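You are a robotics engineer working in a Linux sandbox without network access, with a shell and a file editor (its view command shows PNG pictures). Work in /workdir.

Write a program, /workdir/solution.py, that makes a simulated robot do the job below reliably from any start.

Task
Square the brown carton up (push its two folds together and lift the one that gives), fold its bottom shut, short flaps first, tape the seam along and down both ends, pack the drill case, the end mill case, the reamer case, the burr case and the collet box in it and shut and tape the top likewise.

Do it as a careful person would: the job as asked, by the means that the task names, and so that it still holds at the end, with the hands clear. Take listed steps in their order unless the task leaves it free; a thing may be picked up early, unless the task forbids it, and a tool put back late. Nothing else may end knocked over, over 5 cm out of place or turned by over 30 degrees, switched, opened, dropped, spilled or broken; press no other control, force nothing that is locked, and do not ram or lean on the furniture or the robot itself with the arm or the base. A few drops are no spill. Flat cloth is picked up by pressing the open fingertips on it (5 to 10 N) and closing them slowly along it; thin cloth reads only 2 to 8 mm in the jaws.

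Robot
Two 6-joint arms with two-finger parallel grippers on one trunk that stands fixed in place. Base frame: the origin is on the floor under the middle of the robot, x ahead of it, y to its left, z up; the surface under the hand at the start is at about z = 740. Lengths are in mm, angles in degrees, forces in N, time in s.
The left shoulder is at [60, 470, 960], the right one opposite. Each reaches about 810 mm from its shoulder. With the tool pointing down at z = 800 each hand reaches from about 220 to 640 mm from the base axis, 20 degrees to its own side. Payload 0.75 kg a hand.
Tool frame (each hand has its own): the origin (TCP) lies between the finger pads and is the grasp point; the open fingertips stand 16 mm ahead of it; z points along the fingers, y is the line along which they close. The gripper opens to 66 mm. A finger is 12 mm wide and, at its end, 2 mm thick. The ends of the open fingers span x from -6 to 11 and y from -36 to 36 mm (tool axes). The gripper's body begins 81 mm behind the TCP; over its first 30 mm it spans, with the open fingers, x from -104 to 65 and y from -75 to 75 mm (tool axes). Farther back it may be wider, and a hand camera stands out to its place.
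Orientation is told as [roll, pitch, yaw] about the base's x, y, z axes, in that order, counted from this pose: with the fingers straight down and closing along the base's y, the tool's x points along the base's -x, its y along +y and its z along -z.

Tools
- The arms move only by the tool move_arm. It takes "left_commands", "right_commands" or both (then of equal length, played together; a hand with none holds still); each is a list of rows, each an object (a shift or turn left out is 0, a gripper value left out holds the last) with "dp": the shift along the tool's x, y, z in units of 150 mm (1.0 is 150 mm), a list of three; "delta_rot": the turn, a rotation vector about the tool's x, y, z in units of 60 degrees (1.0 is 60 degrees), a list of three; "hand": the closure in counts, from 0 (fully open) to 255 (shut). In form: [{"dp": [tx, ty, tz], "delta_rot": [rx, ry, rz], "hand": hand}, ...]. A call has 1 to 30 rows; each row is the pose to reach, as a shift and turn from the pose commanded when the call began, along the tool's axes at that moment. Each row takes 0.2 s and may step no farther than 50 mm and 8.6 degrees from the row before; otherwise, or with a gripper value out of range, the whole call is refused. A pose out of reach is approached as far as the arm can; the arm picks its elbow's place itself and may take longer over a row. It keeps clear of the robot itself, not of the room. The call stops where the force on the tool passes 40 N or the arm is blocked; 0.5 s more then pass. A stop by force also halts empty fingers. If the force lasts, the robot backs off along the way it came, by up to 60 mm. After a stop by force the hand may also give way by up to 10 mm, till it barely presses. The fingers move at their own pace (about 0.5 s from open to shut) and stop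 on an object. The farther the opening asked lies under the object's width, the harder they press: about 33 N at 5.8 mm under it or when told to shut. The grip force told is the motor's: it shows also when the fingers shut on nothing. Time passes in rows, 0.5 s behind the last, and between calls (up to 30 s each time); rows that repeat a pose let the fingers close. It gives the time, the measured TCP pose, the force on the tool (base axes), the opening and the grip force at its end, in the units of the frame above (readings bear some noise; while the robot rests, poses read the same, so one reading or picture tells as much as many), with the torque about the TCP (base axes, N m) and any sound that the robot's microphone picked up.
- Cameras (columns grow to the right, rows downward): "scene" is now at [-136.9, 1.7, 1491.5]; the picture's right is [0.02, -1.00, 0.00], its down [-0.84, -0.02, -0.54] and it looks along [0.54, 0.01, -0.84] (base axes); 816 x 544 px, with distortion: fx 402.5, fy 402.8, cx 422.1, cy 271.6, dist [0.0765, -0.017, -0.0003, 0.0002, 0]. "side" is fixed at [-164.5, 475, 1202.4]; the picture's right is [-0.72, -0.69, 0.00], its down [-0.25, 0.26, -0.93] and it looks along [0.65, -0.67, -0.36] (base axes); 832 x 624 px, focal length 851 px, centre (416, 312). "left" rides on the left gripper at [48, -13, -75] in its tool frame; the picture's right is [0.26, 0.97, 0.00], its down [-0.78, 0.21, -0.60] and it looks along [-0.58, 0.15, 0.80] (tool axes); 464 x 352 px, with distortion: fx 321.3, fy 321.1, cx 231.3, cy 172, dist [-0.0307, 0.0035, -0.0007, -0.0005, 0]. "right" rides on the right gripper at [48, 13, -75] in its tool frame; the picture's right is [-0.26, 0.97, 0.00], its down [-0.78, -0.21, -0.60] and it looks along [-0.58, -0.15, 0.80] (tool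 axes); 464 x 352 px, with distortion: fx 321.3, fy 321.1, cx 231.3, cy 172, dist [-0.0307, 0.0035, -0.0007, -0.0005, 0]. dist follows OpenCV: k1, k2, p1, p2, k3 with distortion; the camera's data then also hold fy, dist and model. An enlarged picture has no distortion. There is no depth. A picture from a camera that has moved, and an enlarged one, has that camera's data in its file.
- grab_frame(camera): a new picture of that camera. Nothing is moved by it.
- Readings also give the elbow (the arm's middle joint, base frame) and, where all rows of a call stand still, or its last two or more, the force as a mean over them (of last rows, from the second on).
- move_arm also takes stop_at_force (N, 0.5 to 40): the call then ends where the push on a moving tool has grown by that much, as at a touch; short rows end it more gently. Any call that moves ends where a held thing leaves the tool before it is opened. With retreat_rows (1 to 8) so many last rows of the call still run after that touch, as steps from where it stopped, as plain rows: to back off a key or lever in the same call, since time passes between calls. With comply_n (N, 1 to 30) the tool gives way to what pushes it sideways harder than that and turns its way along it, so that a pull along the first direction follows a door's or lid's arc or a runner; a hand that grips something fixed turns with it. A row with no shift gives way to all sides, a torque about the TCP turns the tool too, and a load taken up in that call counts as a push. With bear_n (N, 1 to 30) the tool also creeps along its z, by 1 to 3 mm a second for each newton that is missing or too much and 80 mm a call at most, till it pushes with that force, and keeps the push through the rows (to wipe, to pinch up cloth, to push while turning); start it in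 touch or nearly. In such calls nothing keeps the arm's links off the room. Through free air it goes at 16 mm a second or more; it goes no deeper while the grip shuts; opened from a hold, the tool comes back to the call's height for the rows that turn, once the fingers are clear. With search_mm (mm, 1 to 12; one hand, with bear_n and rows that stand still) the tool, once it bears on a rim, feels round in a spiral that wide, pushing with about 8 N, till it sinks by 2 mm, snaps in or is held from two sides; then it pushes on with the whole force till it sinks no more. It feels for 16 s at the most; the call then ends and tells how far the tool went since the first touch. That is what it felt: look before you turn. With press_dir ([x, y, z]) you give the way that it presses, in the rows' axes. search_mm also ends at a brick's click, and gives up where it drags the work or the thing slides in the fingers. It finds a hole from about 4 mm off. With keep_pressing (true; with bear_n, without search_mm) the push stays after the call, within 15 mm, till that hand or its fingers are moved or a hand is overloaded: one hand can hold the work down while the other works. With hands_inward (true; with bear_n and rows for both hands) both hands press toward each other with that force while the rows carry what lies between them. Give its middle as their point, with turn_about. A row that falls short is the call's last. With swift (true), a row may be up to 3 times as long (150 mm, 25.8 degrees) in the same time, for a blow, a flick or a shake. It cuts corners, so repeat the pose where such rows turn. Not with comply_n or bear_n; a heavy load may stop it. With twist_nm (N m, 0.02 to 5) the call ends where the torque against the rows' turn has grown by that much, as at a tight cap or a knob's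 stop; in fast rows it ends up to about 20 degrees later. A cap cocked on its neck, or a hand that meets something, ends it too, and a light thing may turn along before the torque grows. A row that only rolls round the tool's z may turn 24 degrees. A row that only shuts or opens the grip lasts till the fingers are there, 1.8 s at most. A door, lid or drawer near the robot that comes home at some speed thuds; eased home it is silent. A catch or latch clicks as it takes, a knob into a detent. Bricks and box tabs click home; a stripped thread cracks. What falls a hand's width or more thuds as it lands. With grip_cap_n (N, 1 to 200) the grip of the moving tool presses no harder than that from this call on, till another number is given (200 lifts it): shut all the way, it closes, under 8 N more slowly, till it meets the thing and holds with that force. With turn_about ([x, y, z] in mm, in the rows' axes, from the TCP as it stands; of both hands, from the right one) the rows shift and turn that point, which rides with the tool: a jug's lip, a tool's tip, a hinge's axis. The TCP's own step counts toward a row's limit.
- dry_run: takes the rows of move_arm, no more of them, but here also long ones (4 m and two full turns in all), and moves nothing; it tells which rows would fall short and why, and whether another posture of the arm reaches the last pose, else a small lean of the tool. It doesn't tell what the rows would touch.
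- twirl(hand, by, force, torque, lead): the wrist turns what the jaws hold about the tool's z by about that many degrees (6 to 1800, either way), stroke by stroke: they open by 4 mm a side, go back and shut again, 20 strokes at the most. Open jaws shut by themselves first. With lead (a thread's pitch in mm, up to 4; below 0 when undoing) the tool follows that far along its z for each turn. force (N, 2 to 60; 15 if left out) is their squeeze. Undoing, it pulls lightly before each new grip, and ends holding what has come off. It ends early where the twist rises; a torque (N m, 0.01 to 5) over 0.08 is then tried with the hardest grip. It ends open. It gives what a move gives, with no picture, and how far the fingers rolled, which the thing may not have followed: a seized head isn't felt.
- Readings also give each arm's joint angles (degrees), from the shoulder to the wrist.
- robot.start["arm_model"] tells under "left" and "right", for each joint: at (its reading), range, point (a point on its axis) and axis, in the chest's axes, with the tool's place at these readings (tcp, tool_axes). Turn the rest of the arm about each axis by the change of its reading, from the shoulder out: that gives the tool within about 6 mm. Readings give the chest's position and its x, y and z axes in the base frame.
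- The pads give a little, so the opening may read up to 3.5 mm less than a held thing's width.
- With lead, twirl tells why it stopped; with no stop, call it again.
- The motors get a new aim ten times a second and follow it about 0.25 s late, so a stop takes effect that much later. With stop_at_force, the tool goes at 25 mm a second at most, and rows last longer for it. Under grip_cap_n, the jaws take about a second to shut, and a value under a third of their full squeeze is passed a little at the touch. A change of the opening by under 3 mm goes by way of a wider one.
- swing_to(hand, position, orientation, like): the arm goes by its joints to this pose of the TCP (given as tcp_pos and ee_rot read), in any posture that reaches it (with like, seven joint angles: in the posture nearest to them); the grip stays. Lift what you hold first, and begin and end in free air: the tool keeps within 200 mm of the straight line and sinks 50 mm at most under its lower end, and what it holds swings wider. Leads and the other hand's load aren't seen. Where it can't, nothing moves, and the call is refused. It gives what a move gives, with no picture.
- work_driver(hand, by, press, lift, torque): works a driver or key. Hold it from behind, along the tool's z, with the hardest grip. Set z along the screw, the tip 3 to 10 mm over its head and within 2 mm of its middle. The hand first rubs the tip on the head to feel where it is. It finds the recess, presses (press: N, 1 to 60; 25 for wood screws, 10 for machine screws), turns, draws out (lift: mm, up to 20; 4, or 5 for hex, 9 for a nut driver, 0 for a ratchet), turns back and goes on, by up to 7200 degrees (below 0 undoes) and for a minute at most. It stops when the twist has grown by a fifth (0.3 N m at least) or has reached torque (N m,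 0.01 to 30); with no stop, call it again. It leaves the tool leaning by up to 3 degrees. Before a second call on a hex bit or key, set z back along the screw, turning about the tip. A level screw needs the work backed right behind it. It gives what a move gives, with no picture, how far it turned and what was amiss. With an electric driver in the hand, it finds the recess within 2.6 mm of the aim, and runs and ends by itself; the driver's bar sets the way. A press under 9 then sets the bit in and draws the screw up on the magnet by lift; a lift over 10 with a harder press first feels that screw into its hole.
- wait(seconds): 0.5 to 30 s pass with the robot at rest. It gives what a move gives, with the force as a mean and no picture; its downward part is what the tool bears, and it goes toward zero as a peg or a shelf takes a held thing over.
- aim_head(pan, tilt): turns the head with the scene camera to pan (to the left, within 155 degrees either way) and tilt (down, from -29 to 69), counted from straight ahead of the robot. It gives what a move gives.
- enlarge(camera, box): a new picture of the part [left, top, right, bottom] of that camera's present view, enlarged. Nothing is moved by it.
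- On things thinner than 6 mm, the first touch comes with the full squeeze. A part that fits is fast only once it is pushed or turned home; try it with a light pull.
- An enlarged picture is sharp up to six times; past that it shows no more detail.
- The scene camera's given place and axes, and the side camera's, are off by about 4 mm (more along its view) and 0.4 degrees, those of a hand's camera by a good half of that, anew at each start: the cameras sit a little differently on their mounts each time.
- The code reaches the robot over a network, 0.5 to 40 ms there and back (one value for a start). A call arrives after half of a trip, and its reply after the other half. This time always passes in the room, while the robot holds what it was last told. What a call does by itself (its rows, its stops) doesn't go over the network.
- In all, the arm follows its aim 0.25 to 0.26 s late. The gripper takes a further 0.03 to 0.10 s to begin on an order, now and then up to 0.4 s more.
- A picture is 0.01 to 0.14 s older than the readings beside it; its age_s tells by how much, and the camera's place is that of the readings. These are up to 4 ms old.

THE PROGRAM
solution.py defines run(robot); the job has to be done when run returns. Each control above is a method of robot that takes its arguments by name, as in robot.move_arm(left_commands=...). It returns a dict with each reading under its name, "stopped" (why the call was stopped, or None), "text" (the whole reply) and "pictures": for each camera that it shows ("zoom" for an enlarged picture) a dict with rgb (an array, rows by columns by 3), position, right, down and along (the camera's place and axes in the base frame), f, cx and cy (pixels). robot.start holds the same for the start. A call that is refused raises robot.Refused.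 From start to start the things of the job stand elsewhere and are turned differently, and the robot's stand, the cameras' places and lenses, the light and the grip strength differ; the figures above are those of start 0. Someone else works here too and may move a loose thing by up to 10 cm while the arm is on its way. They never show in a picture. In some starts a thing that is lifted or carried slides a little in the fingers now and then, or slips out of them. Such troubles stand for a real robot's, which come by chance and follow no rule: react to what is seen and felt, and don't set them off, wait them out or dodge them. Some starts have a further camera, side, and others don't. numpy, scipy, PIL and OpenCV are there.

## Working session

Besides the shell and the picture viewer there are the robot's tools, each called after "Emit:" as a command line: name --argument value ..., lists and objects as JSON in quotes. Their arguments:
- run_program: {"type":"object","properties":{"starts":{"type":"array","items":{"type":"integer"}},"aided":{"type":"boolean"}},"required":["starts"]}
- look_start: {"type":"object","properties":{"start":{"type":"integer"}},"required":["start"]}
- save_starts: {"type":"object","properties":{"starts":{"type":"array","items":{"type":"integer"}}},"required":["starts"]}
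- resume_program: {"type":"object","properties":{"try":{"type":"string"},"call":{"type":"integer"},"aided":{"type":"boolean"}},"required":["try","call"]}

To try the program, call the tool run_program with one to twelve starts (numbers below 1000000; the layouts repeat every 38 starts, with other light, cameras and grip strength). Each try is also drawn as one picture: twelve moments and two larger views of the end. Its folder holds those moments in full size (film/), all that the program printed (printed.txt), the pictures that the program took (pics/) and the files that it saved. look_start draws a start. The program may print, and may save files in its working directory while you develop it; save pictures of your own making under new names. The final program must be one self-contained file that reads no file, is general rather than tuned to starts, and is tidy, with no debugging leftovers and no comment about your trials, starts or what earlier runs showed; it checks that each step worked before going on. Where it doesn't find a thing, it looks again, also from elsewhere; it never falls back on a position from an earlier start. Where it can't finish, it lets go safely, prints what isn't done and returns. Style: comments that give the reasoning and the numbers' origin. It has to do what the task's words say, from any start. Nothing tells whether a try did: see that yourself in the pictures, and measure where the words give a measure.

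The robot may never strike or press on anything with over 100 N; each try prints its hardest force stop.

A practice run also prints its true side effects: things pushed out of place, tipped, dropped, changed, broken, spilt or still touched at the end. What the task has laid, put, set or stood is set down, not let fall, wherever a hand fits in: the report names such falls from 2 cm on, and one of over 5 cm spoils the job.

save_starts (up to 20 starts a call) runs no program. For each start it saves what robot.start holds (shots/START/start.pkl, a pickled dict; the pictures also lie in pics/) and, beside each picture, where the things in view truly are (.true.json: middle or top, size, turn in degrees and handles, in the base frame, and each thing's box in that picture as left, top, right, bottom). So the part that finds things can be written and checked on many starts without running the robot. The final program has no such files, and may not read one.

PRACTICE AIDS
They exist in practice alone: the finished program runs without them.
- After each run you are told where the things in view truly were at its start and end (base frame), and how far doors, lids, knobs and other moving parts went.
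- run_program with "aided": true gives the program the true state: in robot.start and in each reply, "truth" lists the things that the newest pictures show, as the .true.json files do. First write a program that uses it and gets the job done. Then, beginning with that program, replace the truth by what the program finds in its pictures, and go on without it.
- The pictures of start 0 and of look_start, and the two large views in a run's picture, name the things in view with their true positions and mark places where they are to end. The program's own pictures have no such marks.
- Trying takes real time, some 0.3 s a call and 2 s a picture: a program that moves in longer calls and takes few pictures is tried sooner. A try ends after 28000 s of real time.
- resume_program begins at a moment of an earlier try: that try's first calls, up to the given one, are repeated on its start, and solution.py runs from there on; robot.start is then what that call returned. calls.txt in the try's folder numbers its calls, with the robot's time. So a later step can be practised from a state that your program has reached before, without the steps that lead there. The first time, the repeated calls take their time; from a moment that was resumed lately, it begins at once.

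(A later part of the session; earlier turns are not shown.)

View /workdir/view/s.png

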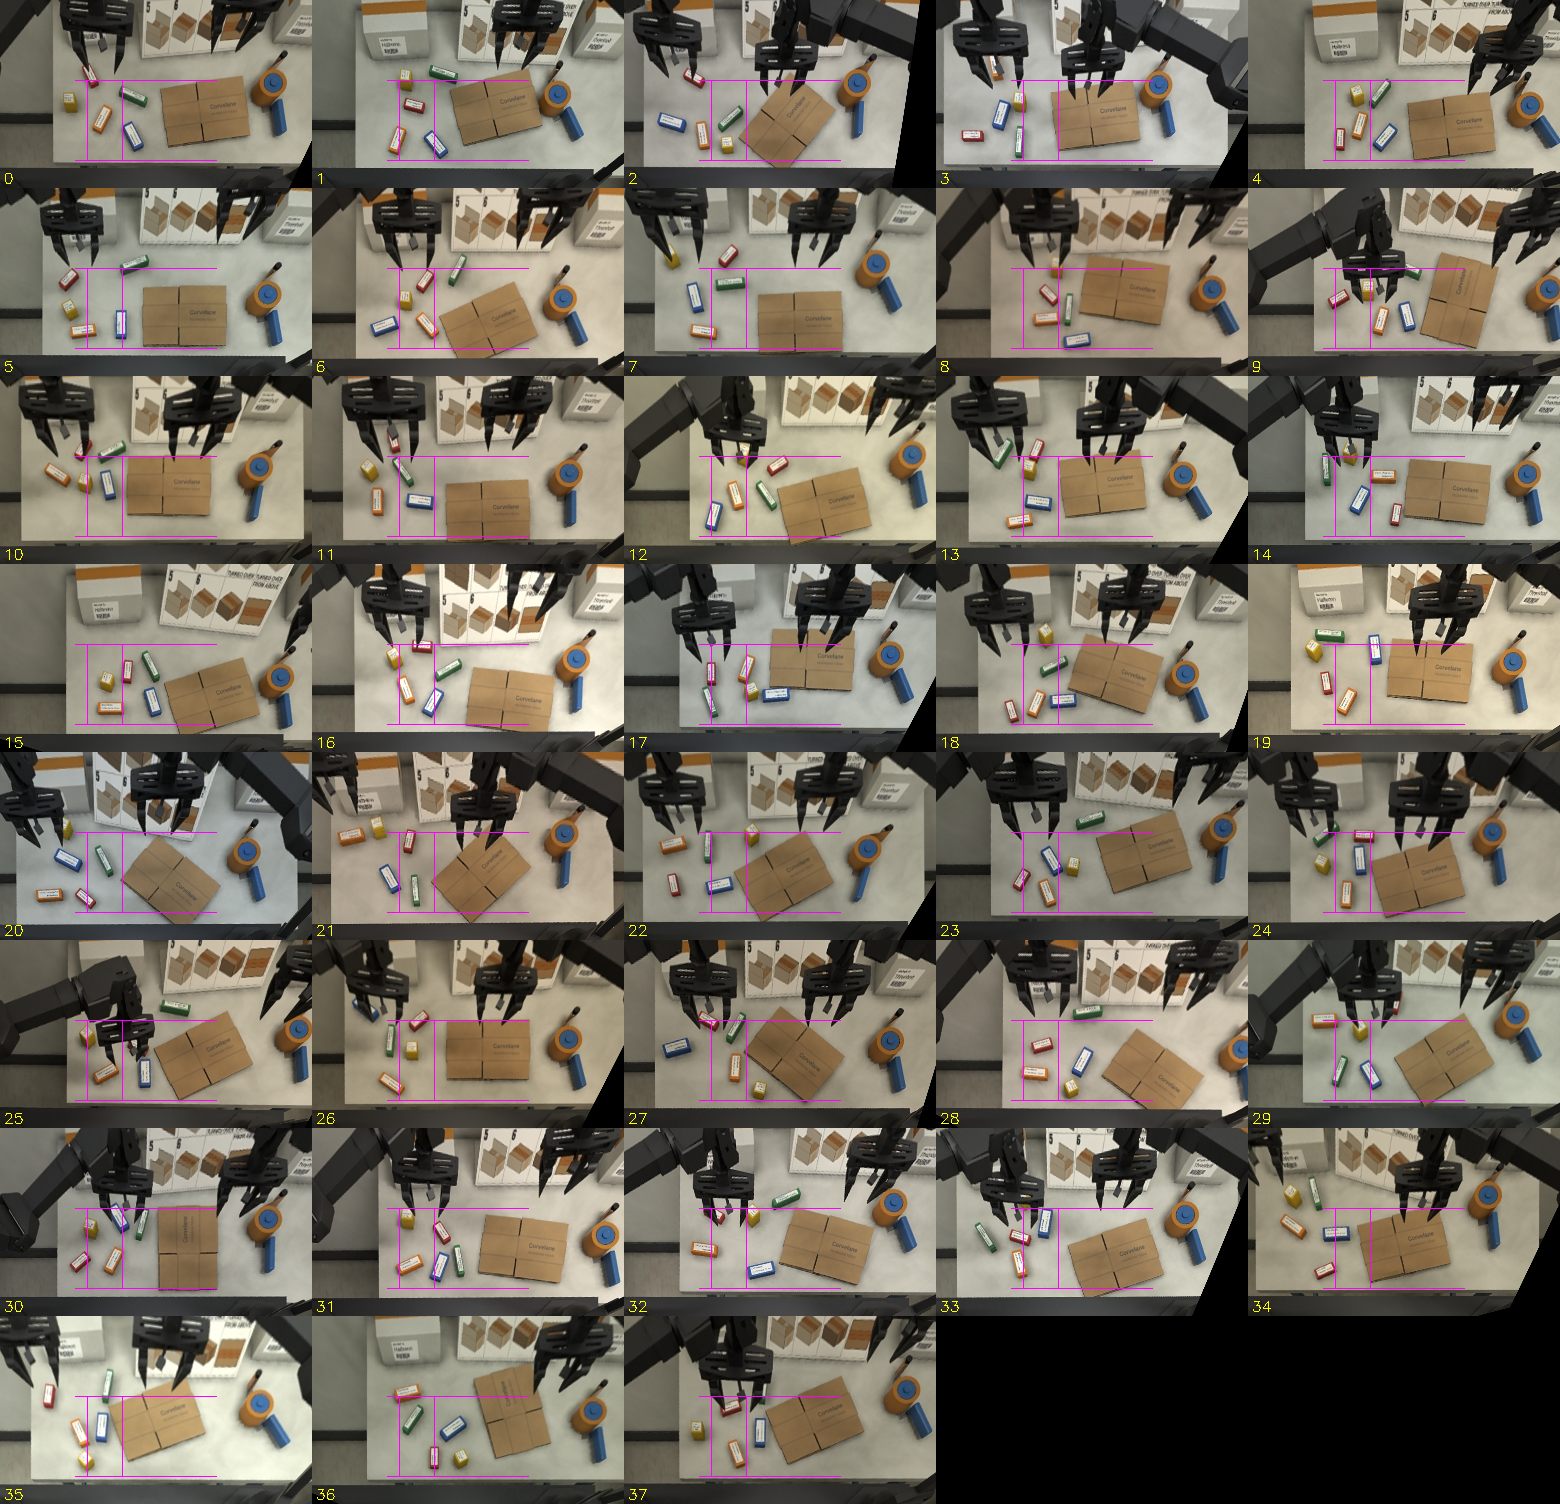

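```bash
cd /workdir; ls; wc -l dev/*.py; cat dev/kin.py dev/lib.py
```

```text
dev
pics
runs
shots
solution.py
start0
tools
view
   24 dev/col.py
   17 dev/fake.py
  163 dev/job.py
   64 dev/kin.py
  178 dev/lib.py
   12 dev/ortho.py
   13 dev/plan.py
   14 dev/sheet.py
    6 dev/tg.py
   47 dev/vis.py
  538 total
import numpy as np
from scipy.spatial.transform import Rotation as Rot
A=np.array
def rot(axis,deg):
    a=A(axis,float); return Rot.from_rotvec(a/np.linalg.norm(a)*np.radians(deg)).as_matrix()
X,Y,Z=np.eye(3)
R0=np.diag([-1.,1,-1])
def rpy2R(r): return Rot.from_euler('xyz',r,degrees=True).as_matrix()@R0
def R2rpy(R): return Rot.from_matrix(R@R0.T).as_euler('xyz',degrees=True)
def unit(v): v=A(v,float); return v/np.linalg.norm(v)
def frame(z,x=None,y=None):
    z=unit(z)
    if x is not None:
        x=unit(A(x,float)-z*np.dot(x,z)); y=np.cross(z,x)
    else:
        y=unit(A(y,float)-z*np.dot(y,z)); x=np.cross(y,z)
    return np.column_stack([x,y,z])
SH={'left':A([60,470,960.]),'right':A([60,-470,960.])}
LIM=A([[-175,175],[-104,70],[2,178],[-175,175],[-105,126],[-175,175.]])
def fk(h,q):
    s=1 if h=='right' else -1
    R=rot(Z,s*q[0])@rot(Y,q[1]); e=SH[h]+R@A([60,0,300.])
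    R=R@rot(Y,q[2]); w=e+R@A([0,0,300.])
    R=R@rot(Z,s*q[3])@rot(Y,q[4])@rot(Z,s*q[5])
    return w+R[:,2]*200,R,e,w
def ik(h,p,R):
    """both wrist branches; returns list of q, and reach slack"""
    s=1 if h=='right' else -1
    w=p-R[:,2]*200-SH[h]
    a=np.degrees(np.arctan2(w[1],w[0])); r=np.hypot(w[0],w[1]); d=np.linalg.norm(w)
    L1,L2=np.hypot(60,300),300
    slack=L1+L2-d
    c=np.clip((d*d-L1*L1-L2*L2)/(2*L1*L2),-1,1); el=np.arccos(c)
    sh=np.arctan2(r,w[2])-np.arctan2(L2*np.sin(el),L1+L2*np.cos(el))
    q1=np.degrees(sh)-11.31; q2=np.degrees(el)+11.31
    M=(rot(Z,a)@rot(Y,q1+q2)).T@R
    b=np.degrees(np.arccos(np.clip(M[2,2],-1,1))); r1=np.degrees(np.arctan2(M[1,2],M[0,2])); r2=np.degrees(np.arctan2(M[2,1],-M[2,0]))
    wr=lambda x:(x+180)%360-180
    return [A([s*a,q1,q2,s*r1,b,s*r2]),A([s*a,q1,q2,s*wr(r1+180),-b,s*wr(r2+180)])],slack
def rays(pic,uv):
    import cv2
    uv=A(uv,float).reshape(-1,1,2)
    K=A([[pic['f'],0,pic['cx']],[0,pic.get('fy',pic['f']),pic['cy']],[0,0,1]])
    n=cv2.undistortPoints(uv,K,A(pic.get('dist',np.zeros(5)),float)).reshape(-1,2)
    return n[:,:1]*A(pic['right'])+n[:,1:]*A(pic['down'])+A(pic['along'])
def onz(pic,uv,z):
    d=rays(pic,uv); o=A(pic['position']); return o+d*((z-o[2])/d[:,2:])
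def proj(pic,P):
    P=A(P,float).reshape(-1,3)-A(pic['position'])
    zz=P@A(pic['along']); x=P@A(pic['right'])/zz; y=P@A(pic['down'])/zz
    k1,k2,p1,p2,k3=pic.get('dist',np.zeros(5)); r2=x*x+y*y; g=1+k1*r2+k2*r2*r2+k3*r2**3
    xd=x*g+2*p1*x*y+p2*(r2+2*x*x); yd=y*g+p1*(r2+2*y*y)+2*p2*x*y
    return np.column_stack([pic['f']*xd+pic['cx'],pic.get('fy',pic['f'])*yd+pic['cy']])
def loadpic(path):
    import json
    from PIL import Image
    p=json.load(open(path.replace('.png','.json'))); p['rgb']=A(Image.open(path).convert('RGB')); return p
def jac(h,q):
    s=1 if h=='right' else -1
    p,R,e,w=fk(h,q); R1=rot(Z,s*q[0]); R3=R1@rot(Y,q[1]+q[2]); R4=R3@rot(Z,s*q[3])
    ax=[s*Z,R1[:,1],R1[:,1],s*R3[:,2],R4[:,1],s*R[:,2]]; pt=[SH[h],SH[h],e,w,w,w]
    return np.column_stack([np.r_[np.cross(a,(p-o)/1000),a] for a,o in zip(ax,pt)])
def ikn(h,p,R,q):
    qs,sl=ik(h,p,R); return min(qs,key=lambda x:np.abs(x-q).sum())
from kin import *
import time,pickle,os
np.set_printoptions(precision=1,suppress=True,linewidth=200)
H=('left','right'); L_,R_=H
KP=A([78,265,227,45,80,20]); FR=A([.12,.45,.38,.17,.1,.1])
def sag(h,q):
    s=lambda x:np.sin(np.radians(x)); J=jac(h,q)
    return A([0,.15+1.05*s(q[1]+11.3)+.45*s(q[1]+q[2])-J[2,4],-.35+.8*s(q[1]+q[2]),-3.5*J[2,3],-1*J[2,4],0])
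class Bot:
    def __init__(s,robot):
        s.r=robot; s.last=robot.start; s.n=0; s.truth={}; s.now={}; s.pics={}; s.mem={}
        s.take(robot.start)
        s.nom={h:s.pose(h) for h in H}; s.cmd=dict(s.nom); s.qd={h:s.q(h) for h in H}
        s.bias={h:np.zeros(6) for h in H}; s.fs={h:np.zeros(6) for h in H}; s.F={h:np.zeros(6) for h in H}
        s.cmd={h:s.tocmd(h,*s.nom[h],s.F[h]) for h in H}
    def save(s,name):
        pickle.dump({k:v for k,v in s.__dict__.items() if k!='r'},open(f'/workdir/view/{name}.pkl','wb')); print('SAVED',name,'at call',s.n)
    def load(s,name): s.__dict__.update(pickle.load(open(f'/workdir/view/{name}.pkl','rb')))
    def take(s,r):
        if 'left_tcp_pos' in r: s.last=r
        if r.get('truth') and r.get('pictures'):
            t=r['truth']; t=t['things'] if isinstance(t,dict) else t
            s.now={x['name']:x for x in t}; s.truth.update(s.now)
        s.pics.update(r.get('pictures',{}))
        return r
    def call(s,name,**k):
        s.n+=1; r=s.take(getattr(s.r,name)(**k))
        if name in('move_arm','swing_to','wait'):
            odd=[l for l in r['text'].split('\n') if not l.startswith(('clock','left_','right_','chest','head pan','left joints','right joints'))]
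            if odd: print(f'[{s.n}] NOTE',' | '.join(odd)[:300],'stopped=',r['stopped'] and r['stopped'][:20])
        return r
    def pose(s,h): return A(s.last[h+'_tcp_pos'],float),rpy2R(s.last[h+'_ee_rot'])
    def q(s,h): return np.delete(A(s.last[h+'_joint angles']),2)
    def err(s,h): return s.pose(h)[0]-s.nom[h][0]
    def show(s,tag='',hs=H):
        l=s.last
        for h in hs:
            print(f"[{s.n}]{tag} {h[0]} p{np.round(s.pose(h)[0]).astype(int)} e{s.err(h)} F{np.round(A(l[h+'_ft_force'])).astype(int)} w{l[h+'_gripper_width']} g{l[h+'_gripper_force']:.0f} q{np.round(s.q(h)).astype(int)}", l.get('sound',''))
    def tocmd(s,h,p,R,F):
        q=ikn(h,p,R,s.qd[h])
        if ik(h,p,R)[1]<0 or (q<LIM[:,0]).any() or (q>LIM[:,1]).any() or np.abs(q-s.qd[h]).max()>40: raise ValueError(f'reach {h} {p} {q} slack {ik(h,p,R)[1]:.0f}')
        s.fs[h]=np.clip(s.fs[h]+(q-s.qd[h])/0.15,-1,1); s.qd[h]=q
        wt,com=s.mem.get('load'+h,(0,0*Z)); F=F+np.r_[wt*Z,np.cross(R@com/1000,wt*Z)]
        return fk(h,q-sag(h,q)+FR*s.fs[h]+s.bias[h]+np.degrees(jac(h,q).T@F/KP))[:2]
    def path(s,paths,step=30.,ang=6.,grip=None,F=None,**k):
        hs=list(paths); n=len(paths[hs[0]]); rows={h:[] for h in hs}; cur={h:s.nom[h] for h in hs}; cf={h:s.F[h] for h in hs}
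        for i in range(n):
            m=1; nf={}
            for h in hs:
                w=paths[h][i]; p,R=w[:2]; nf[h]=cf[h] if len(w)<3 else np.r_[w[2],np.zeros(6)][:6]
                if F and h in F: nf[h]=np.r_[F[h],np.zeros(6)][:6]
                m=max(m,np.linalg.norm(p-cur[h][0])/step,np.degrees(Rot.from_matrix(cur[h][1].T@R).magnitude())/ang,np.linalg.norm((nf[h]-cf[h])[:3])/1.5)
            m=int(np.ceil(m-1e-6))
            for h in hs:
                p,R=paths[h][i][:2]; rv=Rot.from_matrix(cur[h][1].T@R).as_rotvec()
                rows[h]+=[s.tocmd(h,cur[h][0]+(p-cur[h][0])*j/m,cur[h][1]@Rot.from_rotvec(rv*j/m).as_matrix(),cf[h]+(nf[h]-cf[h])*j/m) for j in range(1,m+1)]
                cur[h]=(A(p,float),R); cf[h]=nf[h]
        s.nom.update(cur); s.F.update(cf)
        N=len(rows[hs[0]]); i=0
        while i<N:
            j=min(N,i+30); kw={}
            for h in hs:
                for jj in range(i,j):
                    if Rot.from_matrix(s.cmd[h][1].T@rows[h][jj][1]).magnitude()>2.9: j=jj;break
            for h in hs:
                p0,Rr=s.cmd[h]; out=[]
                for p,R in rows[h][i:j]:
                    d={'dp':(Rr.T@(p-p0)/150).tolist(),'delta_rot':(Rot.from_matrix(Rr.T@R).as_rotvec(degrees=True)/60).tolist()}
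                    if grip and h in grip: d['hand']=int(round(255*(1-min(grip[h],66)/66)))
                    out.append(d)
                kw[h+'_commands']=out
            r=s.call('move_arm',**kw,**k)
            for h in hs: s.cmd[h]=rows[h][j-1]
            if 'out of reach' in r['text']: r['stopped']='out of reach'
            if r['stopped']:
                print('STOP',r['stopped'])
                for h in H:
                    s.nom[h]=s.pose(h); s.qd[h]=s.q(h); s.F[h]=np.zeros(6); s.bias[h]=np.zeros(6); s.fs[h]=np.zeros(6); s.cmd[h]=s.tocmd(h,*s.nom[h],s.F[h])
                return r
            i=j
        return r
    def trace(s,h,poses,q):
        """joint margin (deg) along poses from q; <0 = infeasible"""
        cur=fk(h,q)[:2]; worst=99
        for w in poses:
            p,R=w[:2]; rv=Rot.from_matrix(cur[1].T@R).as_rotvec(); m=int(max(np.linalg.norm(p-cur[0])/25,np.degrees(np.linalg.norm(rv))/5))+1
            for j in range(1,m+1):
                pp=cur[0]+(p-cur[0])*j/m; RR=cur[1]@Rot.from_rotvec(rv*j/m).as_matrix(); q2=ikn(h,pp,RR,q)
                worst=min(worst,ik(h,pp,RR)[1],(q2-LIM[:,0]).min(),(LIM[:,1]-q2).min(),30-np.abs(q2-q).max()); q=q2
            cur=(p,R)
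        return worst
    def enter(s,h,poses,w=None):
        """go to poses[0] in the wrist posture in which the rest can follow"""
        p,R=poses[0][:2]; direct=s.trace(h,poses,s.qd[h])
        qs=ik(h,p,R)[0]; sc_=[s.trace(h,poses,q) for q in qs]; q=qs[int(np.argmax(sc_))]
        if direct<min(10,max(sc_)-3):
            print('   swing',h,'direct %.0f'%direct,np.round(sc_),np.round(s.qd[h]),np.round(q))
            if max(sc_)<0: raise ValueError('no posture')
            s.swing(h,q)
        return s.go(h,p,R,w=w,F=0*Z)
    def swing(s,h,q):
        p,R=fk(h,q)[:2]; s.qd[h]=q; s.nom[h]=(p,R); s.F[h]=np.zeros(6); s.bias[h]=np.zeros(6)
        r=s.call('swing_to',hand=h,position=p.tolist(),orientation=R2rpy(R).tolist(),like=np.insert(q,2,0).tolist())
        s.cmd[h]=(p,R)
        if r['stopped']: print('STOP',r['stopped'])
    def glide(s,h,*qs,dq=7.,**k):
        q=s.qd[h]; ws=[]
        for g in qs:
            n=int(np.abs(g-q).max()/dq)+1; ws+=[fk(h,q+(g-q)*j/n)[:2]+(0*Z,) for j in range(1,n+1)]; q=g
        return s.path({h:ws},step=35,ang=7.5,**k)
    def learn(s,*hs):
        for h in hs: s.bias[h]=s.bias[h]+ikn(h,*s.nom[h],s.q(h))-ikn(h,*s.pose(h),s.q(h))
    def go(s,h,p=None,R=None,w=None,fix=0,F=None,**k):
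        p=s.nom[h][0] if p is None else A(p,float); R=s.nom[h][1] if R is None else R
        r=s.path({h:[(p,R)]},grip=None if w is None else {h:w},F=None if F is None else {h:F},**k)
        for _ in range(fix):
            s.learn(h); r=s.path({h:[(p,R)]})
        return r
    def go2(s,l,r,wl=None,wr=None,fix=0,**k):
        g={h:w for h,w in zip(H,(wl,wr)) if w is not None}
        P={'left':[l],'right':[r]}
        o=s.path(P,grip=g,**k)
        for _ in range(fix):
            s.learn(*H); o=s.path(P)
        return o
    def by(s,h,d,**k): return s.go(h,s.nom[h][0]+A(d,float),**k)
    def grip(s,h,w,**k): return s.path({h:[s.nom[h]]*2},grip={h:w},**k)
    def grab(s,c): return s.call('grab_frame',camera=c)['pictures'][c]
    def zoom(s,c,P,size):
        pic=s.pics[c]; uv=proj(pic,P)[0]; hh,ww=pic['rgb'].shape[:2]
        w=min(ww,size/((A(P)-pic['position'])@pic['along'])*pic['f']); hgt=w*hh/ww
        l=np.clip(uv[0]-w/2,0,ww-w); t=np.clip(uv[1]-hgt/2,0,hh-hgt)
        return s.call('enlarge',camera=c,box=[int(l),int(t),int(l+w),int(t+hgt)])['pictures']['zoom']
    def angles(s):
        o={k.replace('brown carton ',''):v['now'] for k,v in s.now.items() if 'now' in v}
        c=s.now.get('brown carton',{}); g=s.now.get('blue tape gun')
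        print('   T',c.get('centre'),c.get('yaw'),c.get('tilt'),' '.join(''.join(w[0] for w in k.split())+'=%g'%v for k,v in sorted(o.items())), ('G',g['centre'],g['yaw'],g['tilt']) if g and g['centre'][2]>770 else '')
def tilt(d,deg,flip=False):
    """tool leaning so that the tips point along horizontal d; big camera mount on top"""
    z=unit(d)*np.sin(np.radians(deg))-Z*np.cos(np.radians(deg))
    x=-(unit(d)*np.cos(np.radians(deg))+Z*np.sin(np.radians(deg)))
    return frame(z,x=-x if flip else x)
def tip(P,R,off=(0,0,16)): return (A(P,float)-R@A(off,float),R)
def cs(d): return np.cos(np.radians(d))
def sn(d): return np.sin(np.radians(d))
def dev(fn):
    def run(robot):
        import contextlib,traceback
        with open('/workdir/view/log.txt','w') as f, contextlib.redirect_stdout(f):
            try: fn(Bot(robot))
            except Exception: traceback.print_exc(file=f)
    return run
def az(d): return A([cs(d),sn(d),0.])
def sc(d,t,s=1): return tilt(d,t)@rot(Z,90*s)
def boxpose(b):
    """true frame: centre of the four walls, columns b (long), a (bottom->top), n ; wall angle"""
    T={k.replace('brown carton','').strip():v for k,v in b.now.items() if k.startswith('brown')}
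    th=[T[k]['now'] for k in ('left wall','right wall') if k in T]+[180-T[k]['now'] for k in ('back wall',) if k in T]
    th=th[0] if th else 90; d=A([cs(th),0,sn(th)]); e=A([-sn(th),0,cs(th)])
    W={'front':-75*d-2*Z,'back':75*d+2*Z,'left':-100*X+2*e,'right':100*X-2*e}; P=[];Q=[]
    for k,v in T.items():
        w=k.split()
        if k=='': P.append(W['front']);Q.append(v['centre'])
        elif w[-1]=='wall': P.append(W[w[0]]);Q.append(v['centre'])
        elif w[-1]=='flap': P.append(W[w[0]]+Y*(48 if w[0] in('front','back') else 45)*(1 if w[1]=='top' else -1));Q.append(v['pivot'])
    P=A(P,float);Q=A(Q,float); R=Rot.align_vectors(Q-Q.mean(0),P-P.mean(0))[0].as_matrix()
    return Q.mean(0)-R@P.mean(0),R,th
def stages(*fns,frm=None):
    def run(robot):
        import contextlib,traceback
        with open('/workdir/view/log.txt','w') as f, contextlib.redirect_stdout(f):
            try:
                if frm: b=Bot.__new__(Bot); b.r=robot; b.load(frm)
                else: b=Bot(robot)
                for fn in fns: print('==',fn.__name__); fn(b); b.save(fn.__name__)
            except Exception: traceback.print_exc(file=f)
    return run
def azof(v): return np.degrees(np.arctan2(v[1],v[0]))
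```

```bash
cd /workdir; cat dev/job.py; cat solution.py; cat dev/q.sh dev/fake.py
```

```text
from lib import *
from vis import *
HOME=A([385,-85,740.]); PSI=140
def V(b,size=600,z=850): b.zoom('scene',A([385,-85,z]),size); b.angles()
def drag(b):
    m,B,_=boxpose(b); m[2]=752; R=rot(Z,azof(B[:,0])+90)@R0
    b.go(R_,*tip(m+60*Z,R),w=66); b.go(R_,*tip(m+15*Z,R),fix=1); b.go(R_,*tip(m,R),F=-5*Z,step=5)
    b.go(R_,*tip(A([400,-175,752.]),R0),step=6,ang=2); b.by(R_,60*Z,F=0*Z); V(b)
def square(b):
    m,B,_=boxpose(b); bb=unit(B[:,0]*[1,1,0]); m[2]=740; c=m-75*bb
    L=c-100*bb; M=c+100*bb; Rr=c+250*bb
    RL=sc(bb,40,-1); RR=sc(-bb,35)
    b.go2(tip(L-10*bb+80*Z,RL),tip(Rr+12*bb+80*Z,RR),wl=0,wr=0)
    b.go2(tip(L-10*bb+20*Z,RL),tip(Rr+12*bb+20*Z,RR),fix=1)
    b.go2(tip(L-10*bb+1*Z,RL),tip(Rr+12*bb+8*Z,RR),step=5)
    b.go(R_,*tip(Rr-10*bb+8*Z,RR),step=5)
    L=L-10*bb; M=M-10*bb
    def arc(ph,f,left=True,rad=0):
        u=bb*cs(ph)+Z*sn(ph); P=M+3.5*Z+150*u; d=unit(P-L)
        r=tip(P,sc(-bb,np.interp(ph,[0,90,135],[35,42,28])))+(-f*d-rad*u,)
        return (tip(L+1*Z,sc(bb,40+ph/15,-1))+(f*.8*(d@bb)*bb-3*Z,),r) if left else r
    for pts in ([(2,6),(3,12),(5,14),(10,14)],[(20,12),(35,8),(50,6),(65,5),(80,4),(95,3)]):
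        w=[arc(*p) for p in pts]; b.path({L_:[x[0] for x in w],R_:[x[1] for x in w]},step=8)
    b.path({R_:[arc(98,0,False,8)]})
    b.path({L_:[(b.nom[L_][0]+d,b.nom[L_][1],0*Z) for d in (-30*bb+15*Z,-150*bb+165*Z)]})
    b.path({R_:[arc(p,0,False,np.interp(p,[98,130],[8,1])) for p in np.linspace(98,137,6)]},step=10); V(b)
    b.path({R_:[arc(p,0,False,1) for p in np.linspace(137,100,6)]+[arc(p,0,False,-2) for p in (90,80,70)]},step=10); V(b)
    b.by(R_,50*bb+30*Z,F=0*Z); V(b)
def hold(m,B,jaw,pitch,f,gap=0):
    """both hands on the short walls' middles; B: carton axes, first column towards the right hand"""
    t=-B[:,0]; z=-t*cs(pitch)+np.cross(jaw,t)*sn(pitch)
    a=azof(t); RR=tilt(az(90+(a-90)*.45),68)
    return tip(m+(103+gap)*t,frame(z,y=jaw))+(-f*t,),tip(m-(103+gap)*t,RR)+(f*t,)
def both(b,ws,**k): return b.path({L_:[w[0] for w in ws],R_:[w[1] for w in ws]},**k)
def enter2(b,ws,wl=None,wr=None):
    b.enter(L_,[w[0] for w in ws],wl); b.enter(R_,[w[1] for w in ws],wr)
def flip1(b):
    m,B,th=boxpose(b); y0=azof(-B[:,0]); B0=np.column_stack([-Y,X,Z])
    def at(m,yaw,ph,f,gap=0):
        B=rot(Z,yaw-90)@rot(Y,ph)@B0; return hold(m,B,B[:,1],-22*cs(ph),f,gap)
    top=HOME+165*Z
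    pre=[at(m+120*Z,y0,0,0,70),at(m,y0,0,0,25)]
    turn=[at(m+(top-m)*k,y0,ph,10) for k,ph in ((.3,5),(.6,15),(1,45))]+[at(top,y0+(PSI-y0)*k,45+45*k,10) for k in (.25,.5,.75,1)]
    enter2(b,pre+turn,60,0); b.show()
    both(b,pre); b.learn(*H); both(b,pre[1:]); b.show()
    both(b,[at(m,y0,0,0,0),at(m,y0,0,10)],step=8); b.show()
    both(b,turn,step=12,ang=4); b.show(); V(b)
    both(b,[at(HOME+122*Z,PSI,90,10)],step=8); b.show(); V(b)
    both(b,[at(HOME+122*Z,PSI,90,0,g) for g in (3,20)],step=8)
    B=rot(Z,PSI-90)@rot(Y,90)@B0; t=az(PSI)
    both(b,[(tip(HOME+290*Z+140*t,frame(-t*cs(35)-Z*sn(35),y=B[:,1])),hold(HOME+290*Z,B,B[:,1],0,0,50)[1])]); V(b)
def standing(b):
    """middle of the rim, t along the seam (towards the left hand), s across (towards the right hand), e along the short walls"""
    m,B,th=boxpose(b); t=unit(B[:,0]*[1,1,0]); e=unit((B@A([cs(th),0,sn(th)]))*[1,1,0])
    if t@az(PSI)<0: t=-t
    s=np.cross(Z,t); e=e*np.sign(e@s); print('   box',m,'t %.1f'%azof(t),'th',th,'up',B[:,1])
    return m+48*Z,t,s,e
def shorts(b):
    c,t,s,e=standing(b); n=np.cross(e,Z)
    def at(ph,gap=0,r=48):
        o=[]
        for sg in (1,-1):
            i=-sg*unit(n+(t-n)*np.clip(ph/70,0,1)); P=c-3*Z+sg*100*t+r*(Z*cs(ph)+i*sn(ph))+(4+gap)*(-i*cs(ph)+Z*sn(ph))
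            d=-t if sg>0 else az(azof(t)-np.interp(ph,[0,100],[30,5]))
            o.append(tip(P,sc(d,np.interp(ph,[0,90,140],[55,35,18]),1 if sg<0 else -1))+(0*Z,))
        return o
    pre=[at(0,90,70),at(0,20)]; ws=[at(p) for p in range(0,151,15)]
    enter2(b,pre+ws,0,0); both(b,pre); b.learn(*H); both(b,pre[1:]); b.show(); V(b)
    for i,j in ((0,4),(4,7),(7,9),(9,10)): both(b,ws[i:j],step=8); b.show(); V(b)
    both(b,ws[5:9][::-1]+[at(60,20),at(30,50,90)],step=12); V(b)
def ltool(t,roll,pitch=47,daz=-25):
    """left tool from the seam's left end; roll 0: jaws level"""
    return tilt(-az(azof(t)+daz),90-pitch)@rot(Z,roll)
def longs(b):
    c,t,s,e=standing(b); b.mem['c']=(c,t,s)
    def spot(sg,tt,ph,gap,r): return c+tt*t+sg*76*s+r*(Z*cs(ph)-sg*s*sn(ph))+(2+gap)*(sg*s*cs(ph)+Z*sn(ph))
    R0_=ltool(t,0); sy=-np.sign(R0_[:,1]@s); sr=np.sign((ltool(t,90)[:,1]*-sy)[2])
    def at(ph,gap=0,f=0,roll=None,dr=0):
        RL=ltool(t,sr*(np.interp(ph,[0,90],[100,60]) if roll is None else roll))
        RR=sc(-s,np.interp(ph,[0,90],[36,30]))
        return (tip(spot(-1,25,ph,gap,50+dr),RL,(0,sy*31,16))+(f*(s*cs(ph)-Z*sn(ph)),), tip(spot(1,-5,ph,gap,50+dr),RR)+(f*(-s*cs(ph)-Z*sn(ph)),))
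    pre=[at(0,50,dr=90),at(0,20)]; ws=[at(p,0,np.interp(p,[0,15,90],[2,7,7])) for p in range(0,91,15)]
    b.by(L_,60*Z); 
    enter2(b,pre+ws+[at(90,roll=0)],60,0); both(b,pre); b.learn(*H); both(b,pre[1:]); b.show(); V(b)
    for i,j in ((0,2),(2,3),(3,5),(5,7)): both(b,ws[i:j],step=6); b.show(); V(b)
    b.path({L_:[at(90,0,8,r)[0] for r in (40,20,0)]},ang=4); b.show(); V(b)
    b.by(R_,80*Z+40*s,F=0*Z); b.show(); V(b)
def shorts(b):
    c,t,s,e=standing(b); n=np.cross(e,Z); n*=np.sign(n@t)
    def at(inn,h,w):
        o=[]
        for sg in (1,-1):
            i=-sg*n; R=frame(i*sn(12)-Z*cs(12),x=e*sg*-1 if sg>0 else e); R=R@rot(Y,-4)
            o.append(tip(c-3*Z+sg*102*t+inn*i+h*Z,R,(0,np.sign(R[:,1]@i)*w/2,16))+(0*Z,))
        return o
    pre=[at(-40,110,56),at(-22,48,56)]; ws=[at(48*sn(p)-4*cs(p),48*cs(p),56) for p in range(0,91,15)]+[at(44,-18,56),at(36,-36,56)]
    enter2(b,pre+ws,56,56); both(b,pre); b.learn(*H); both(b,pre[1:]); b.show(); V(b)
    both(b,ws,step=8); b.show(); V(b)
    for k in range(2):
        g={}
        for h in H:
            d=c[2]-3-(b.pose(h)[0][2]-16); g[h]=3.5+d/np.tan(np.radians(71)); print(h,d,g[h])
        b.path({h:[b.nom[h]]*3 for h in H},grip=g,grip_cap_n=15); b.show(); V(b)
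    b.path({h:[b.nom[h]] for h in H},grip={h:56 for h in H})
    both(b,[at(40,0,56),at(30,60,56),at(-30,110,56)],step=15); V(b); b.call('wait',seconds=10); V(b)
BETA=50; GRIP=A([-50,-17.5,-1.]); ROLLER=A([141.5,-50.5,0])
def gtool(beta=BETA): return frame(A([sn(beta),0,-cs(beta)]),y=-Y)
GW=5.4
def fetch(b):
    b.go(R_,(330,-330,1100)); x,q,_=findgun(b.zoom('scene',A([520,-560,770]),750)); print(x,q)
    G=rot(Z,x[2]); c=A([x[0],x[1],769]); p=c+G@GRIP; R=G@gtool(46); b.mem['gun']=(p,R)
    q=max(ik(R_,p+40*Z,R)[0],key=lambda q:q[4]); b.glide(R_,q-[0,20,0,0,0,0],q,grip={R_:50})
    b.go(R_,p+40*Z,R,fix=1); b.go(R_,p,R,fix=1,step=10); b.show('',[R_])
    b.grip(R_,0,grip_cap_n=200); b.show('',[R_])
    b.mem['load'+R_]=(GW,gtool().T@A([80,10,0.])); b.go(R_,p+40*Z,R,step=8); b.mem['qgun']=q
    b.glide(R_,q-[0,20,0,0,0,0]); b.show('',[R_])
def gunat(b,tt,h,al,f=(0,0),ss=0):
    c,t,s=b.mem['c']; u=t*cs(al)+Z*sn(al); v=t*cs(al-90)+Z*sn(al-90); G=np.column_stack([u,v,s])
    P=c+tt*t+h*Z+ss*s; gp,gR=b.mem.get('grip',(GRIP,gtool())); p=P+G@(gp-ROLLER); F=f[0]*t+f[1]*Z
    return p,G@gR,np.r_[F,np.cross((P-p)/1000,F)]
def carry(b):
    qg=b.mem['qgun']; q1=ik(R_,A([440,-470,1050.]),R0)[0][0]; q1[5]=np.clip(qg[3]+qg[5],-170,170)
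    q3=ik(R_,*gunat(b,-200,0,285)[:2])[0][0]; q2=q1.copy(); q2[5]=q3[5]; return [q1,q2,q3]
def S(b,tt,h,size=300):
    c,t,s=b.mem['c']; b.zoom('scene',c+tt*t+h*Z,size); b.angles(); b.zoom('side',c+tt*t+h*Z,size)
def bring(b):
    b.grab('scene'); b.mem['c']=standing(b)[:3]; print(carry(b),b.qd[R_])
    b.glide(R_,*carry(b)); b.path({R_:[gunat(b,-150,-48,282)]},step=20,ang=6); b.show(); b.learn(R_); b.path({R_:[gunat(b,-150,-48,282)]}); b.show('',[R_]); S(b,-120,0,400); print(b.now.get('blue tape gun'))
    p,R,_=gunat(b,-150,-48,282); print('centre should be',p-R@gtool().T@GRIP)

def truegun(b):
    g=b.now['blue tape gun']; p,R=b.pose(R_); gp,gR=b.mem.get('grip',(GRIP,gtool())); G=R@gR.T; C=A(g['centre'])
    a=unit(G@A([-93,-17.5,0])); d=unit(A(g['handles'][0])-C); G=Rot.from_rotvec(np.cross(a,d)).as_matrix()@G
    return C,G
def rol(b):
    c,t,s=b.mem['c']; p,R=b.pose(R_); gp,gR=b.mem['grip']; G=R@gR.T; F=lambda P:A([(P-c)@t,(P-c)@s,(P-c)[2]])
    f=A(b.last['right_ft_force']); o=f"   roller read {F(p+G@(ROLLER-gp))} F {A([f@t,f@s,f[2]])} w {b.last['right_gripper_width']}"
    if 'blue tape gun' in b.now: C,G=truegun(b); o+=f" true {F(C+G@ROLLER)} al {np.degrees(np.arctan2(G[2,0],G[:,0]@t))%360:.0f}"
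    print(o)
def T(b,*ws,step=6,size=260):
    b.path({R_:[gunat(b,*w) for w in ws]},step=step,ang=3); print('  ->',ws[-1]); c,t,s=b.mem['c']; b.zoom('scene',c+ws[-1][0]*t+ws[-1][1]*Z,size); b.angles(); rol(b)
def tape1(b):
    C,G=truegun(b); p,R=b.pose(R_); b.mem['grip']=(G.T@(p-C),G.T@R); print(b.mem['grip'])
    T(b,(-135,-50,282)); T(b,(-116,-50,282),(-116,-50,282,(3,0)))
    T(b,(-116,-20,282,(3,1)))
    T(b,(-116,0,282,(3,1)),(-112,10,282,(2,-1)),(-103,14,280,(1,-4)))
    T(b,(-70,14,278,(1,-6))); T(b,(-25,14,276,(1,-6))); S(b,-60,0)
def tape1(b):
    C,G=truegun(b); p,R=b.pose(R_); b.mem['grip']=(G.T@(p-C),G.T@R)
    T(b,(-135,-55,282),(-116,-55,282),(-116,-55,282,(7,0)))
    T(b,(-116,-35,282,(7,2)));T(b,(-116,-15,282,(7,2)))
    T(b,(-116,2,282,(6,3)),(-112,12,282,(5,1)),(-103,15,280,(4,-2)),(-90,14,279,(4,-5)))
    T(b,(-20,14,276,(3,-7)))
def shift(b):
    c,t,s=b.mem['c']; R=sc(-az(azof(t)-55),40,-1); R=min((sc(-az(azof(t)-55),40,k) for k in(1,-1)),key=lambda r:Rot.from_matrix(r.T@b.nom[L_][1]).magnitude())
    b.by(L_,30*Z+10*t,F=0*Z); b.angles(); P=c+10*t-55*s+2*Z
    b.go(L_,*tip(P+35*Z,R),w=0); S(b,-30,0); b.go(L_,*tip(P,R),step=10); b.go(L_,F=-12*Z); b.show()
def tape2(b):
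    T(b,(40,14,272,(3,-7))); T(b,(98,14,255,(3,-7)))
    T(b,(104,14,248,(3,-6)),(112,10,238,(0,-6)),(116,2,230,(-4,-5)),(116,-10,226,(-6,-4))); b.show()
    T(b,(116,-55,222,(-6,-4))); S(b,116,-30); b.show()
    for al in (232,242,252): T(b,(116,-55,al,(-6,-1))); b.zoom('side',b.mem['c'][0]+116*b.mem['c'][1]-40*Z,200)
    T(b,(150,-60,252)); S(b,116,-30)
import sys; sys.path.insert(0,'/workdir/dev')
from job import *
run=stages(tape1,shift,tape2,frm='bring')
cd /workdir; python3 dev/sheet.py last "$@"
"""kinematic stand-in for the robot: checks reach of a dev script offline"""
import sys,pickle; sys.path.insert(0,'/workdir/dev')
import job
from lib import *
def check(frm,*fns):
    b=Bot.__new__(Bot); b.load(frm)
    def call(name,**k):
        b.n+=1
        for h in H:
            p,R=b.nom[h]; b.last=dict(b.last); b.last[h+'_tcp_pos']=p; b.last[h+'_ee_rot']=R2rpy(R); b.last[h+'_joint angles']=np.insert(b.qd[h],2,0)
        return {'stopped':None,'pictures':{'zoom':None,'left':None,'right':None,'scene':None},'text':''}
    b.call=call; b.angles=lambda:None
    for f in fns:
        if isinstance(f,tuple): job.boxpose=lambda b,f=f:f
        else: print('==',f.__name__); f(b)
    return b
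def up(z=863,th=79,sg=-1): return (job.HOME+(z-740)*Z,np.column_stack([-az(job.PSI),sg*Z,np.cross(-az(job.PSI),sg*Z)]),th)
```

```bash
cd /workdir; cat dev/vis.py; cat dev/sheet.py; ls tries 2>/dev/null | tail -5; ls -d */ 
```

```text
from kin import *
import cv2
from scipy.ndimage import map_coordinates
from scipy.optimize import minimize
HUES={'blue':(-.42,-.45),'orange':(.45,.62),'green':(-.5,.37),'red':(1.0,.1),'yellow':(.2,1.2),'card':(.21,.28)}
def tints(pic):
    """log colour ratios (R/G, G/B) and brightness, relative to the table top"""
    im=cv2.GaussianBlur(pic['rgb'].astype(np.float32),(0,0),.7)+4; lg=np.log(im)
    c=np.dstack([lg[...,0]-lg[...,1],lg[...,1]-lg[...,2]]); v=im.max(2)
    s=c[::3,::3].reshape(-1,2); vv=v[::3,::3].ravel(); m=A([.02,.1])
    for r in (.2,.1,.06):
        k=(np.linalg.norm(s-m,axis=1)<r)&(vv>.6*np.percentile(vv,95))
        if k.sum()>50: m=np.median(s[k],0)
    return c-m,v/(np.median(vv[k]) if k.sum()>50 else 170)
def evidence(tv,*names):
    c,v=tv; sat=np.linalg.norm(c,axis=2); best=np.zeros(v.shape,np.float32)
    for n in names:
        h=A(HUES[n]); s=np.linalg.norm(h); off=np.degrees(np.arccos(np.clip(c@h/s/(sat+1e-6),-1,1)))
        best=np.maximum(best,np.clip(sat/s*2.5-.75,0,1)*np.clip((28-off)/10,0,1))
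    return (2*best-1)*np.clip((v-.2)/.1,0,1)
def hull(uv): return cv2.convexHull(uv.astype(np.float32))[:,0].astype(float)
def inside(C,poly):
    """sum of the evidence within a polygon, from its running sum along the rows"""
    q=np.roll(poly,-1,0); n=np.maximum(1,np.abs(q-poly).max(1)/1.5).astype(int).clip(1,400); i=np.repeat(np.arange(len(n)),n)
    k=((np.arange(n.sum())-np.repeat(np.cumsum(n)-n,n)+.5)/n[i])[:,None]; P=poly[i]*(1-k)+q[i]*k
    ok=(P[:,1]>-.5)&(P[:,1]<C.shape[0]-.5)
    return (map_coordinates(C,[P[:,1],P[:,0]-.5],order=1,mode='nearest')*((q-poly)[i,1]/n[i])*ok).sum()
def area(poly): return cv2.contourArea(poly.astype(np.float32))
def block(c,size): return A(c)+A([[x,y,z] for x in(-.5,.5) for y in(-.5,.5) for z in(-.5,.5)])*size
def drum(c,r,h,n=24): return A(c)+A([[r*np.cos(a),r*np.sin(a),z] for a in np.arange(n)*2*np.pi/n for z in(-h/2,h/2)])
def fit(score,x0,step,n=2):
    for k in range(n):
        r=minimize(lambda x:-score(x),x0,method='Nelder-Mead',options=dict(initial_simplex=np.vstack([x0,x0+np.diag(step)/(1+2*k)]),xatol=.1,fatol=1e9,maxfev=120*len(x0))); x0=r.x
    return x0,-r.fun
def place(P,x,z): return P@rot(Z,x[2]).T+A([x[0],x[1],z])
GUN=[(block((-91,-17.5,0),(122,20,34)),('blue',)),(drum((41.5,7,0),55,50),('orange','blue')),(drum((41.5,7,25),37,1),('blue',))]
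def findgun(pic):
    tv=tints(pic); E=[evidence(tv,*n) for _,n in GUN]; C=[np.cumsum(e,1) for e in E]
    polys=lambda x:[hull(proj(pic,place(P,x,769))) for P,_ in GUN]
    score=lambda x:sum(inside(c,p) for c,p in zip(C,polys(x)))
    n,lab,st,cen=cv2.connectedComponentsWithStats((E[0]>0).astype(np.uint8)); cand=[]
    for i in range(1,n):
        if st[i,4]>30:
            P=onz(pic,cen[i],794)[0]
            cand+=[A([*(P-rot(Z,y)@A([41.5,7,0]))[:2],y]) for y in range(-180,180,10)]
    x,s=fit(score,max(cand,key=score),A([5,5,4.]))
    return x,s/sum(map(area,polys(x))),polys(x)
import sys,glob,os
from PIL import Image,ImageDraw
# usage: sheet.py run [cols] [width] [glob]
run=sys.argv[1]
if run=='last': run=sorted(glob.glob('/workdir/runs/*'),key=lambda s:int(os.path.basename(s).split('_')[0]))[-1]
elif not os.path.isdir(run): run=glob.glob(f'/workdir/runs/{run}*')[0]
cols=int(sys.argv[2]) if len(sys.argv)>2 else 3; w=int(sys.argv[3]) if len(sys.argv)>3 else 520
pats=sys.argv[4:] or ['*']
fs=sorted({f for p in pats for f in glob.glob(run+'/pics/'+p+'.png') if not os.path.basename(f).startswith('000')},key=lambda f:int(os.path.basename(f).split('_')[0]))
h=w*3//4; W=Image.new('RGB',(cols*w,max(1,-(-len(fs)//cols))*h))
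for k,f in enumerate(fs):
    im=Image.open(f).convert('RGB'); sc=min(w/im.width,h/im.height); im=im.resize((int(im.width*sc),int(im.height*sc)),Image.LANCZOS)
    ImageDraw.Draw(im).text((3,3),os.path.basename(f)[:-4],fill=(255,255,0)); W.paste(im,((k%cols)*w,(k//cols)*h))
W.save('/workdir/view/s.png'); print(run,len(fs))
dev/
pics/
runs/
shots/
start0/
tools/
view/
```

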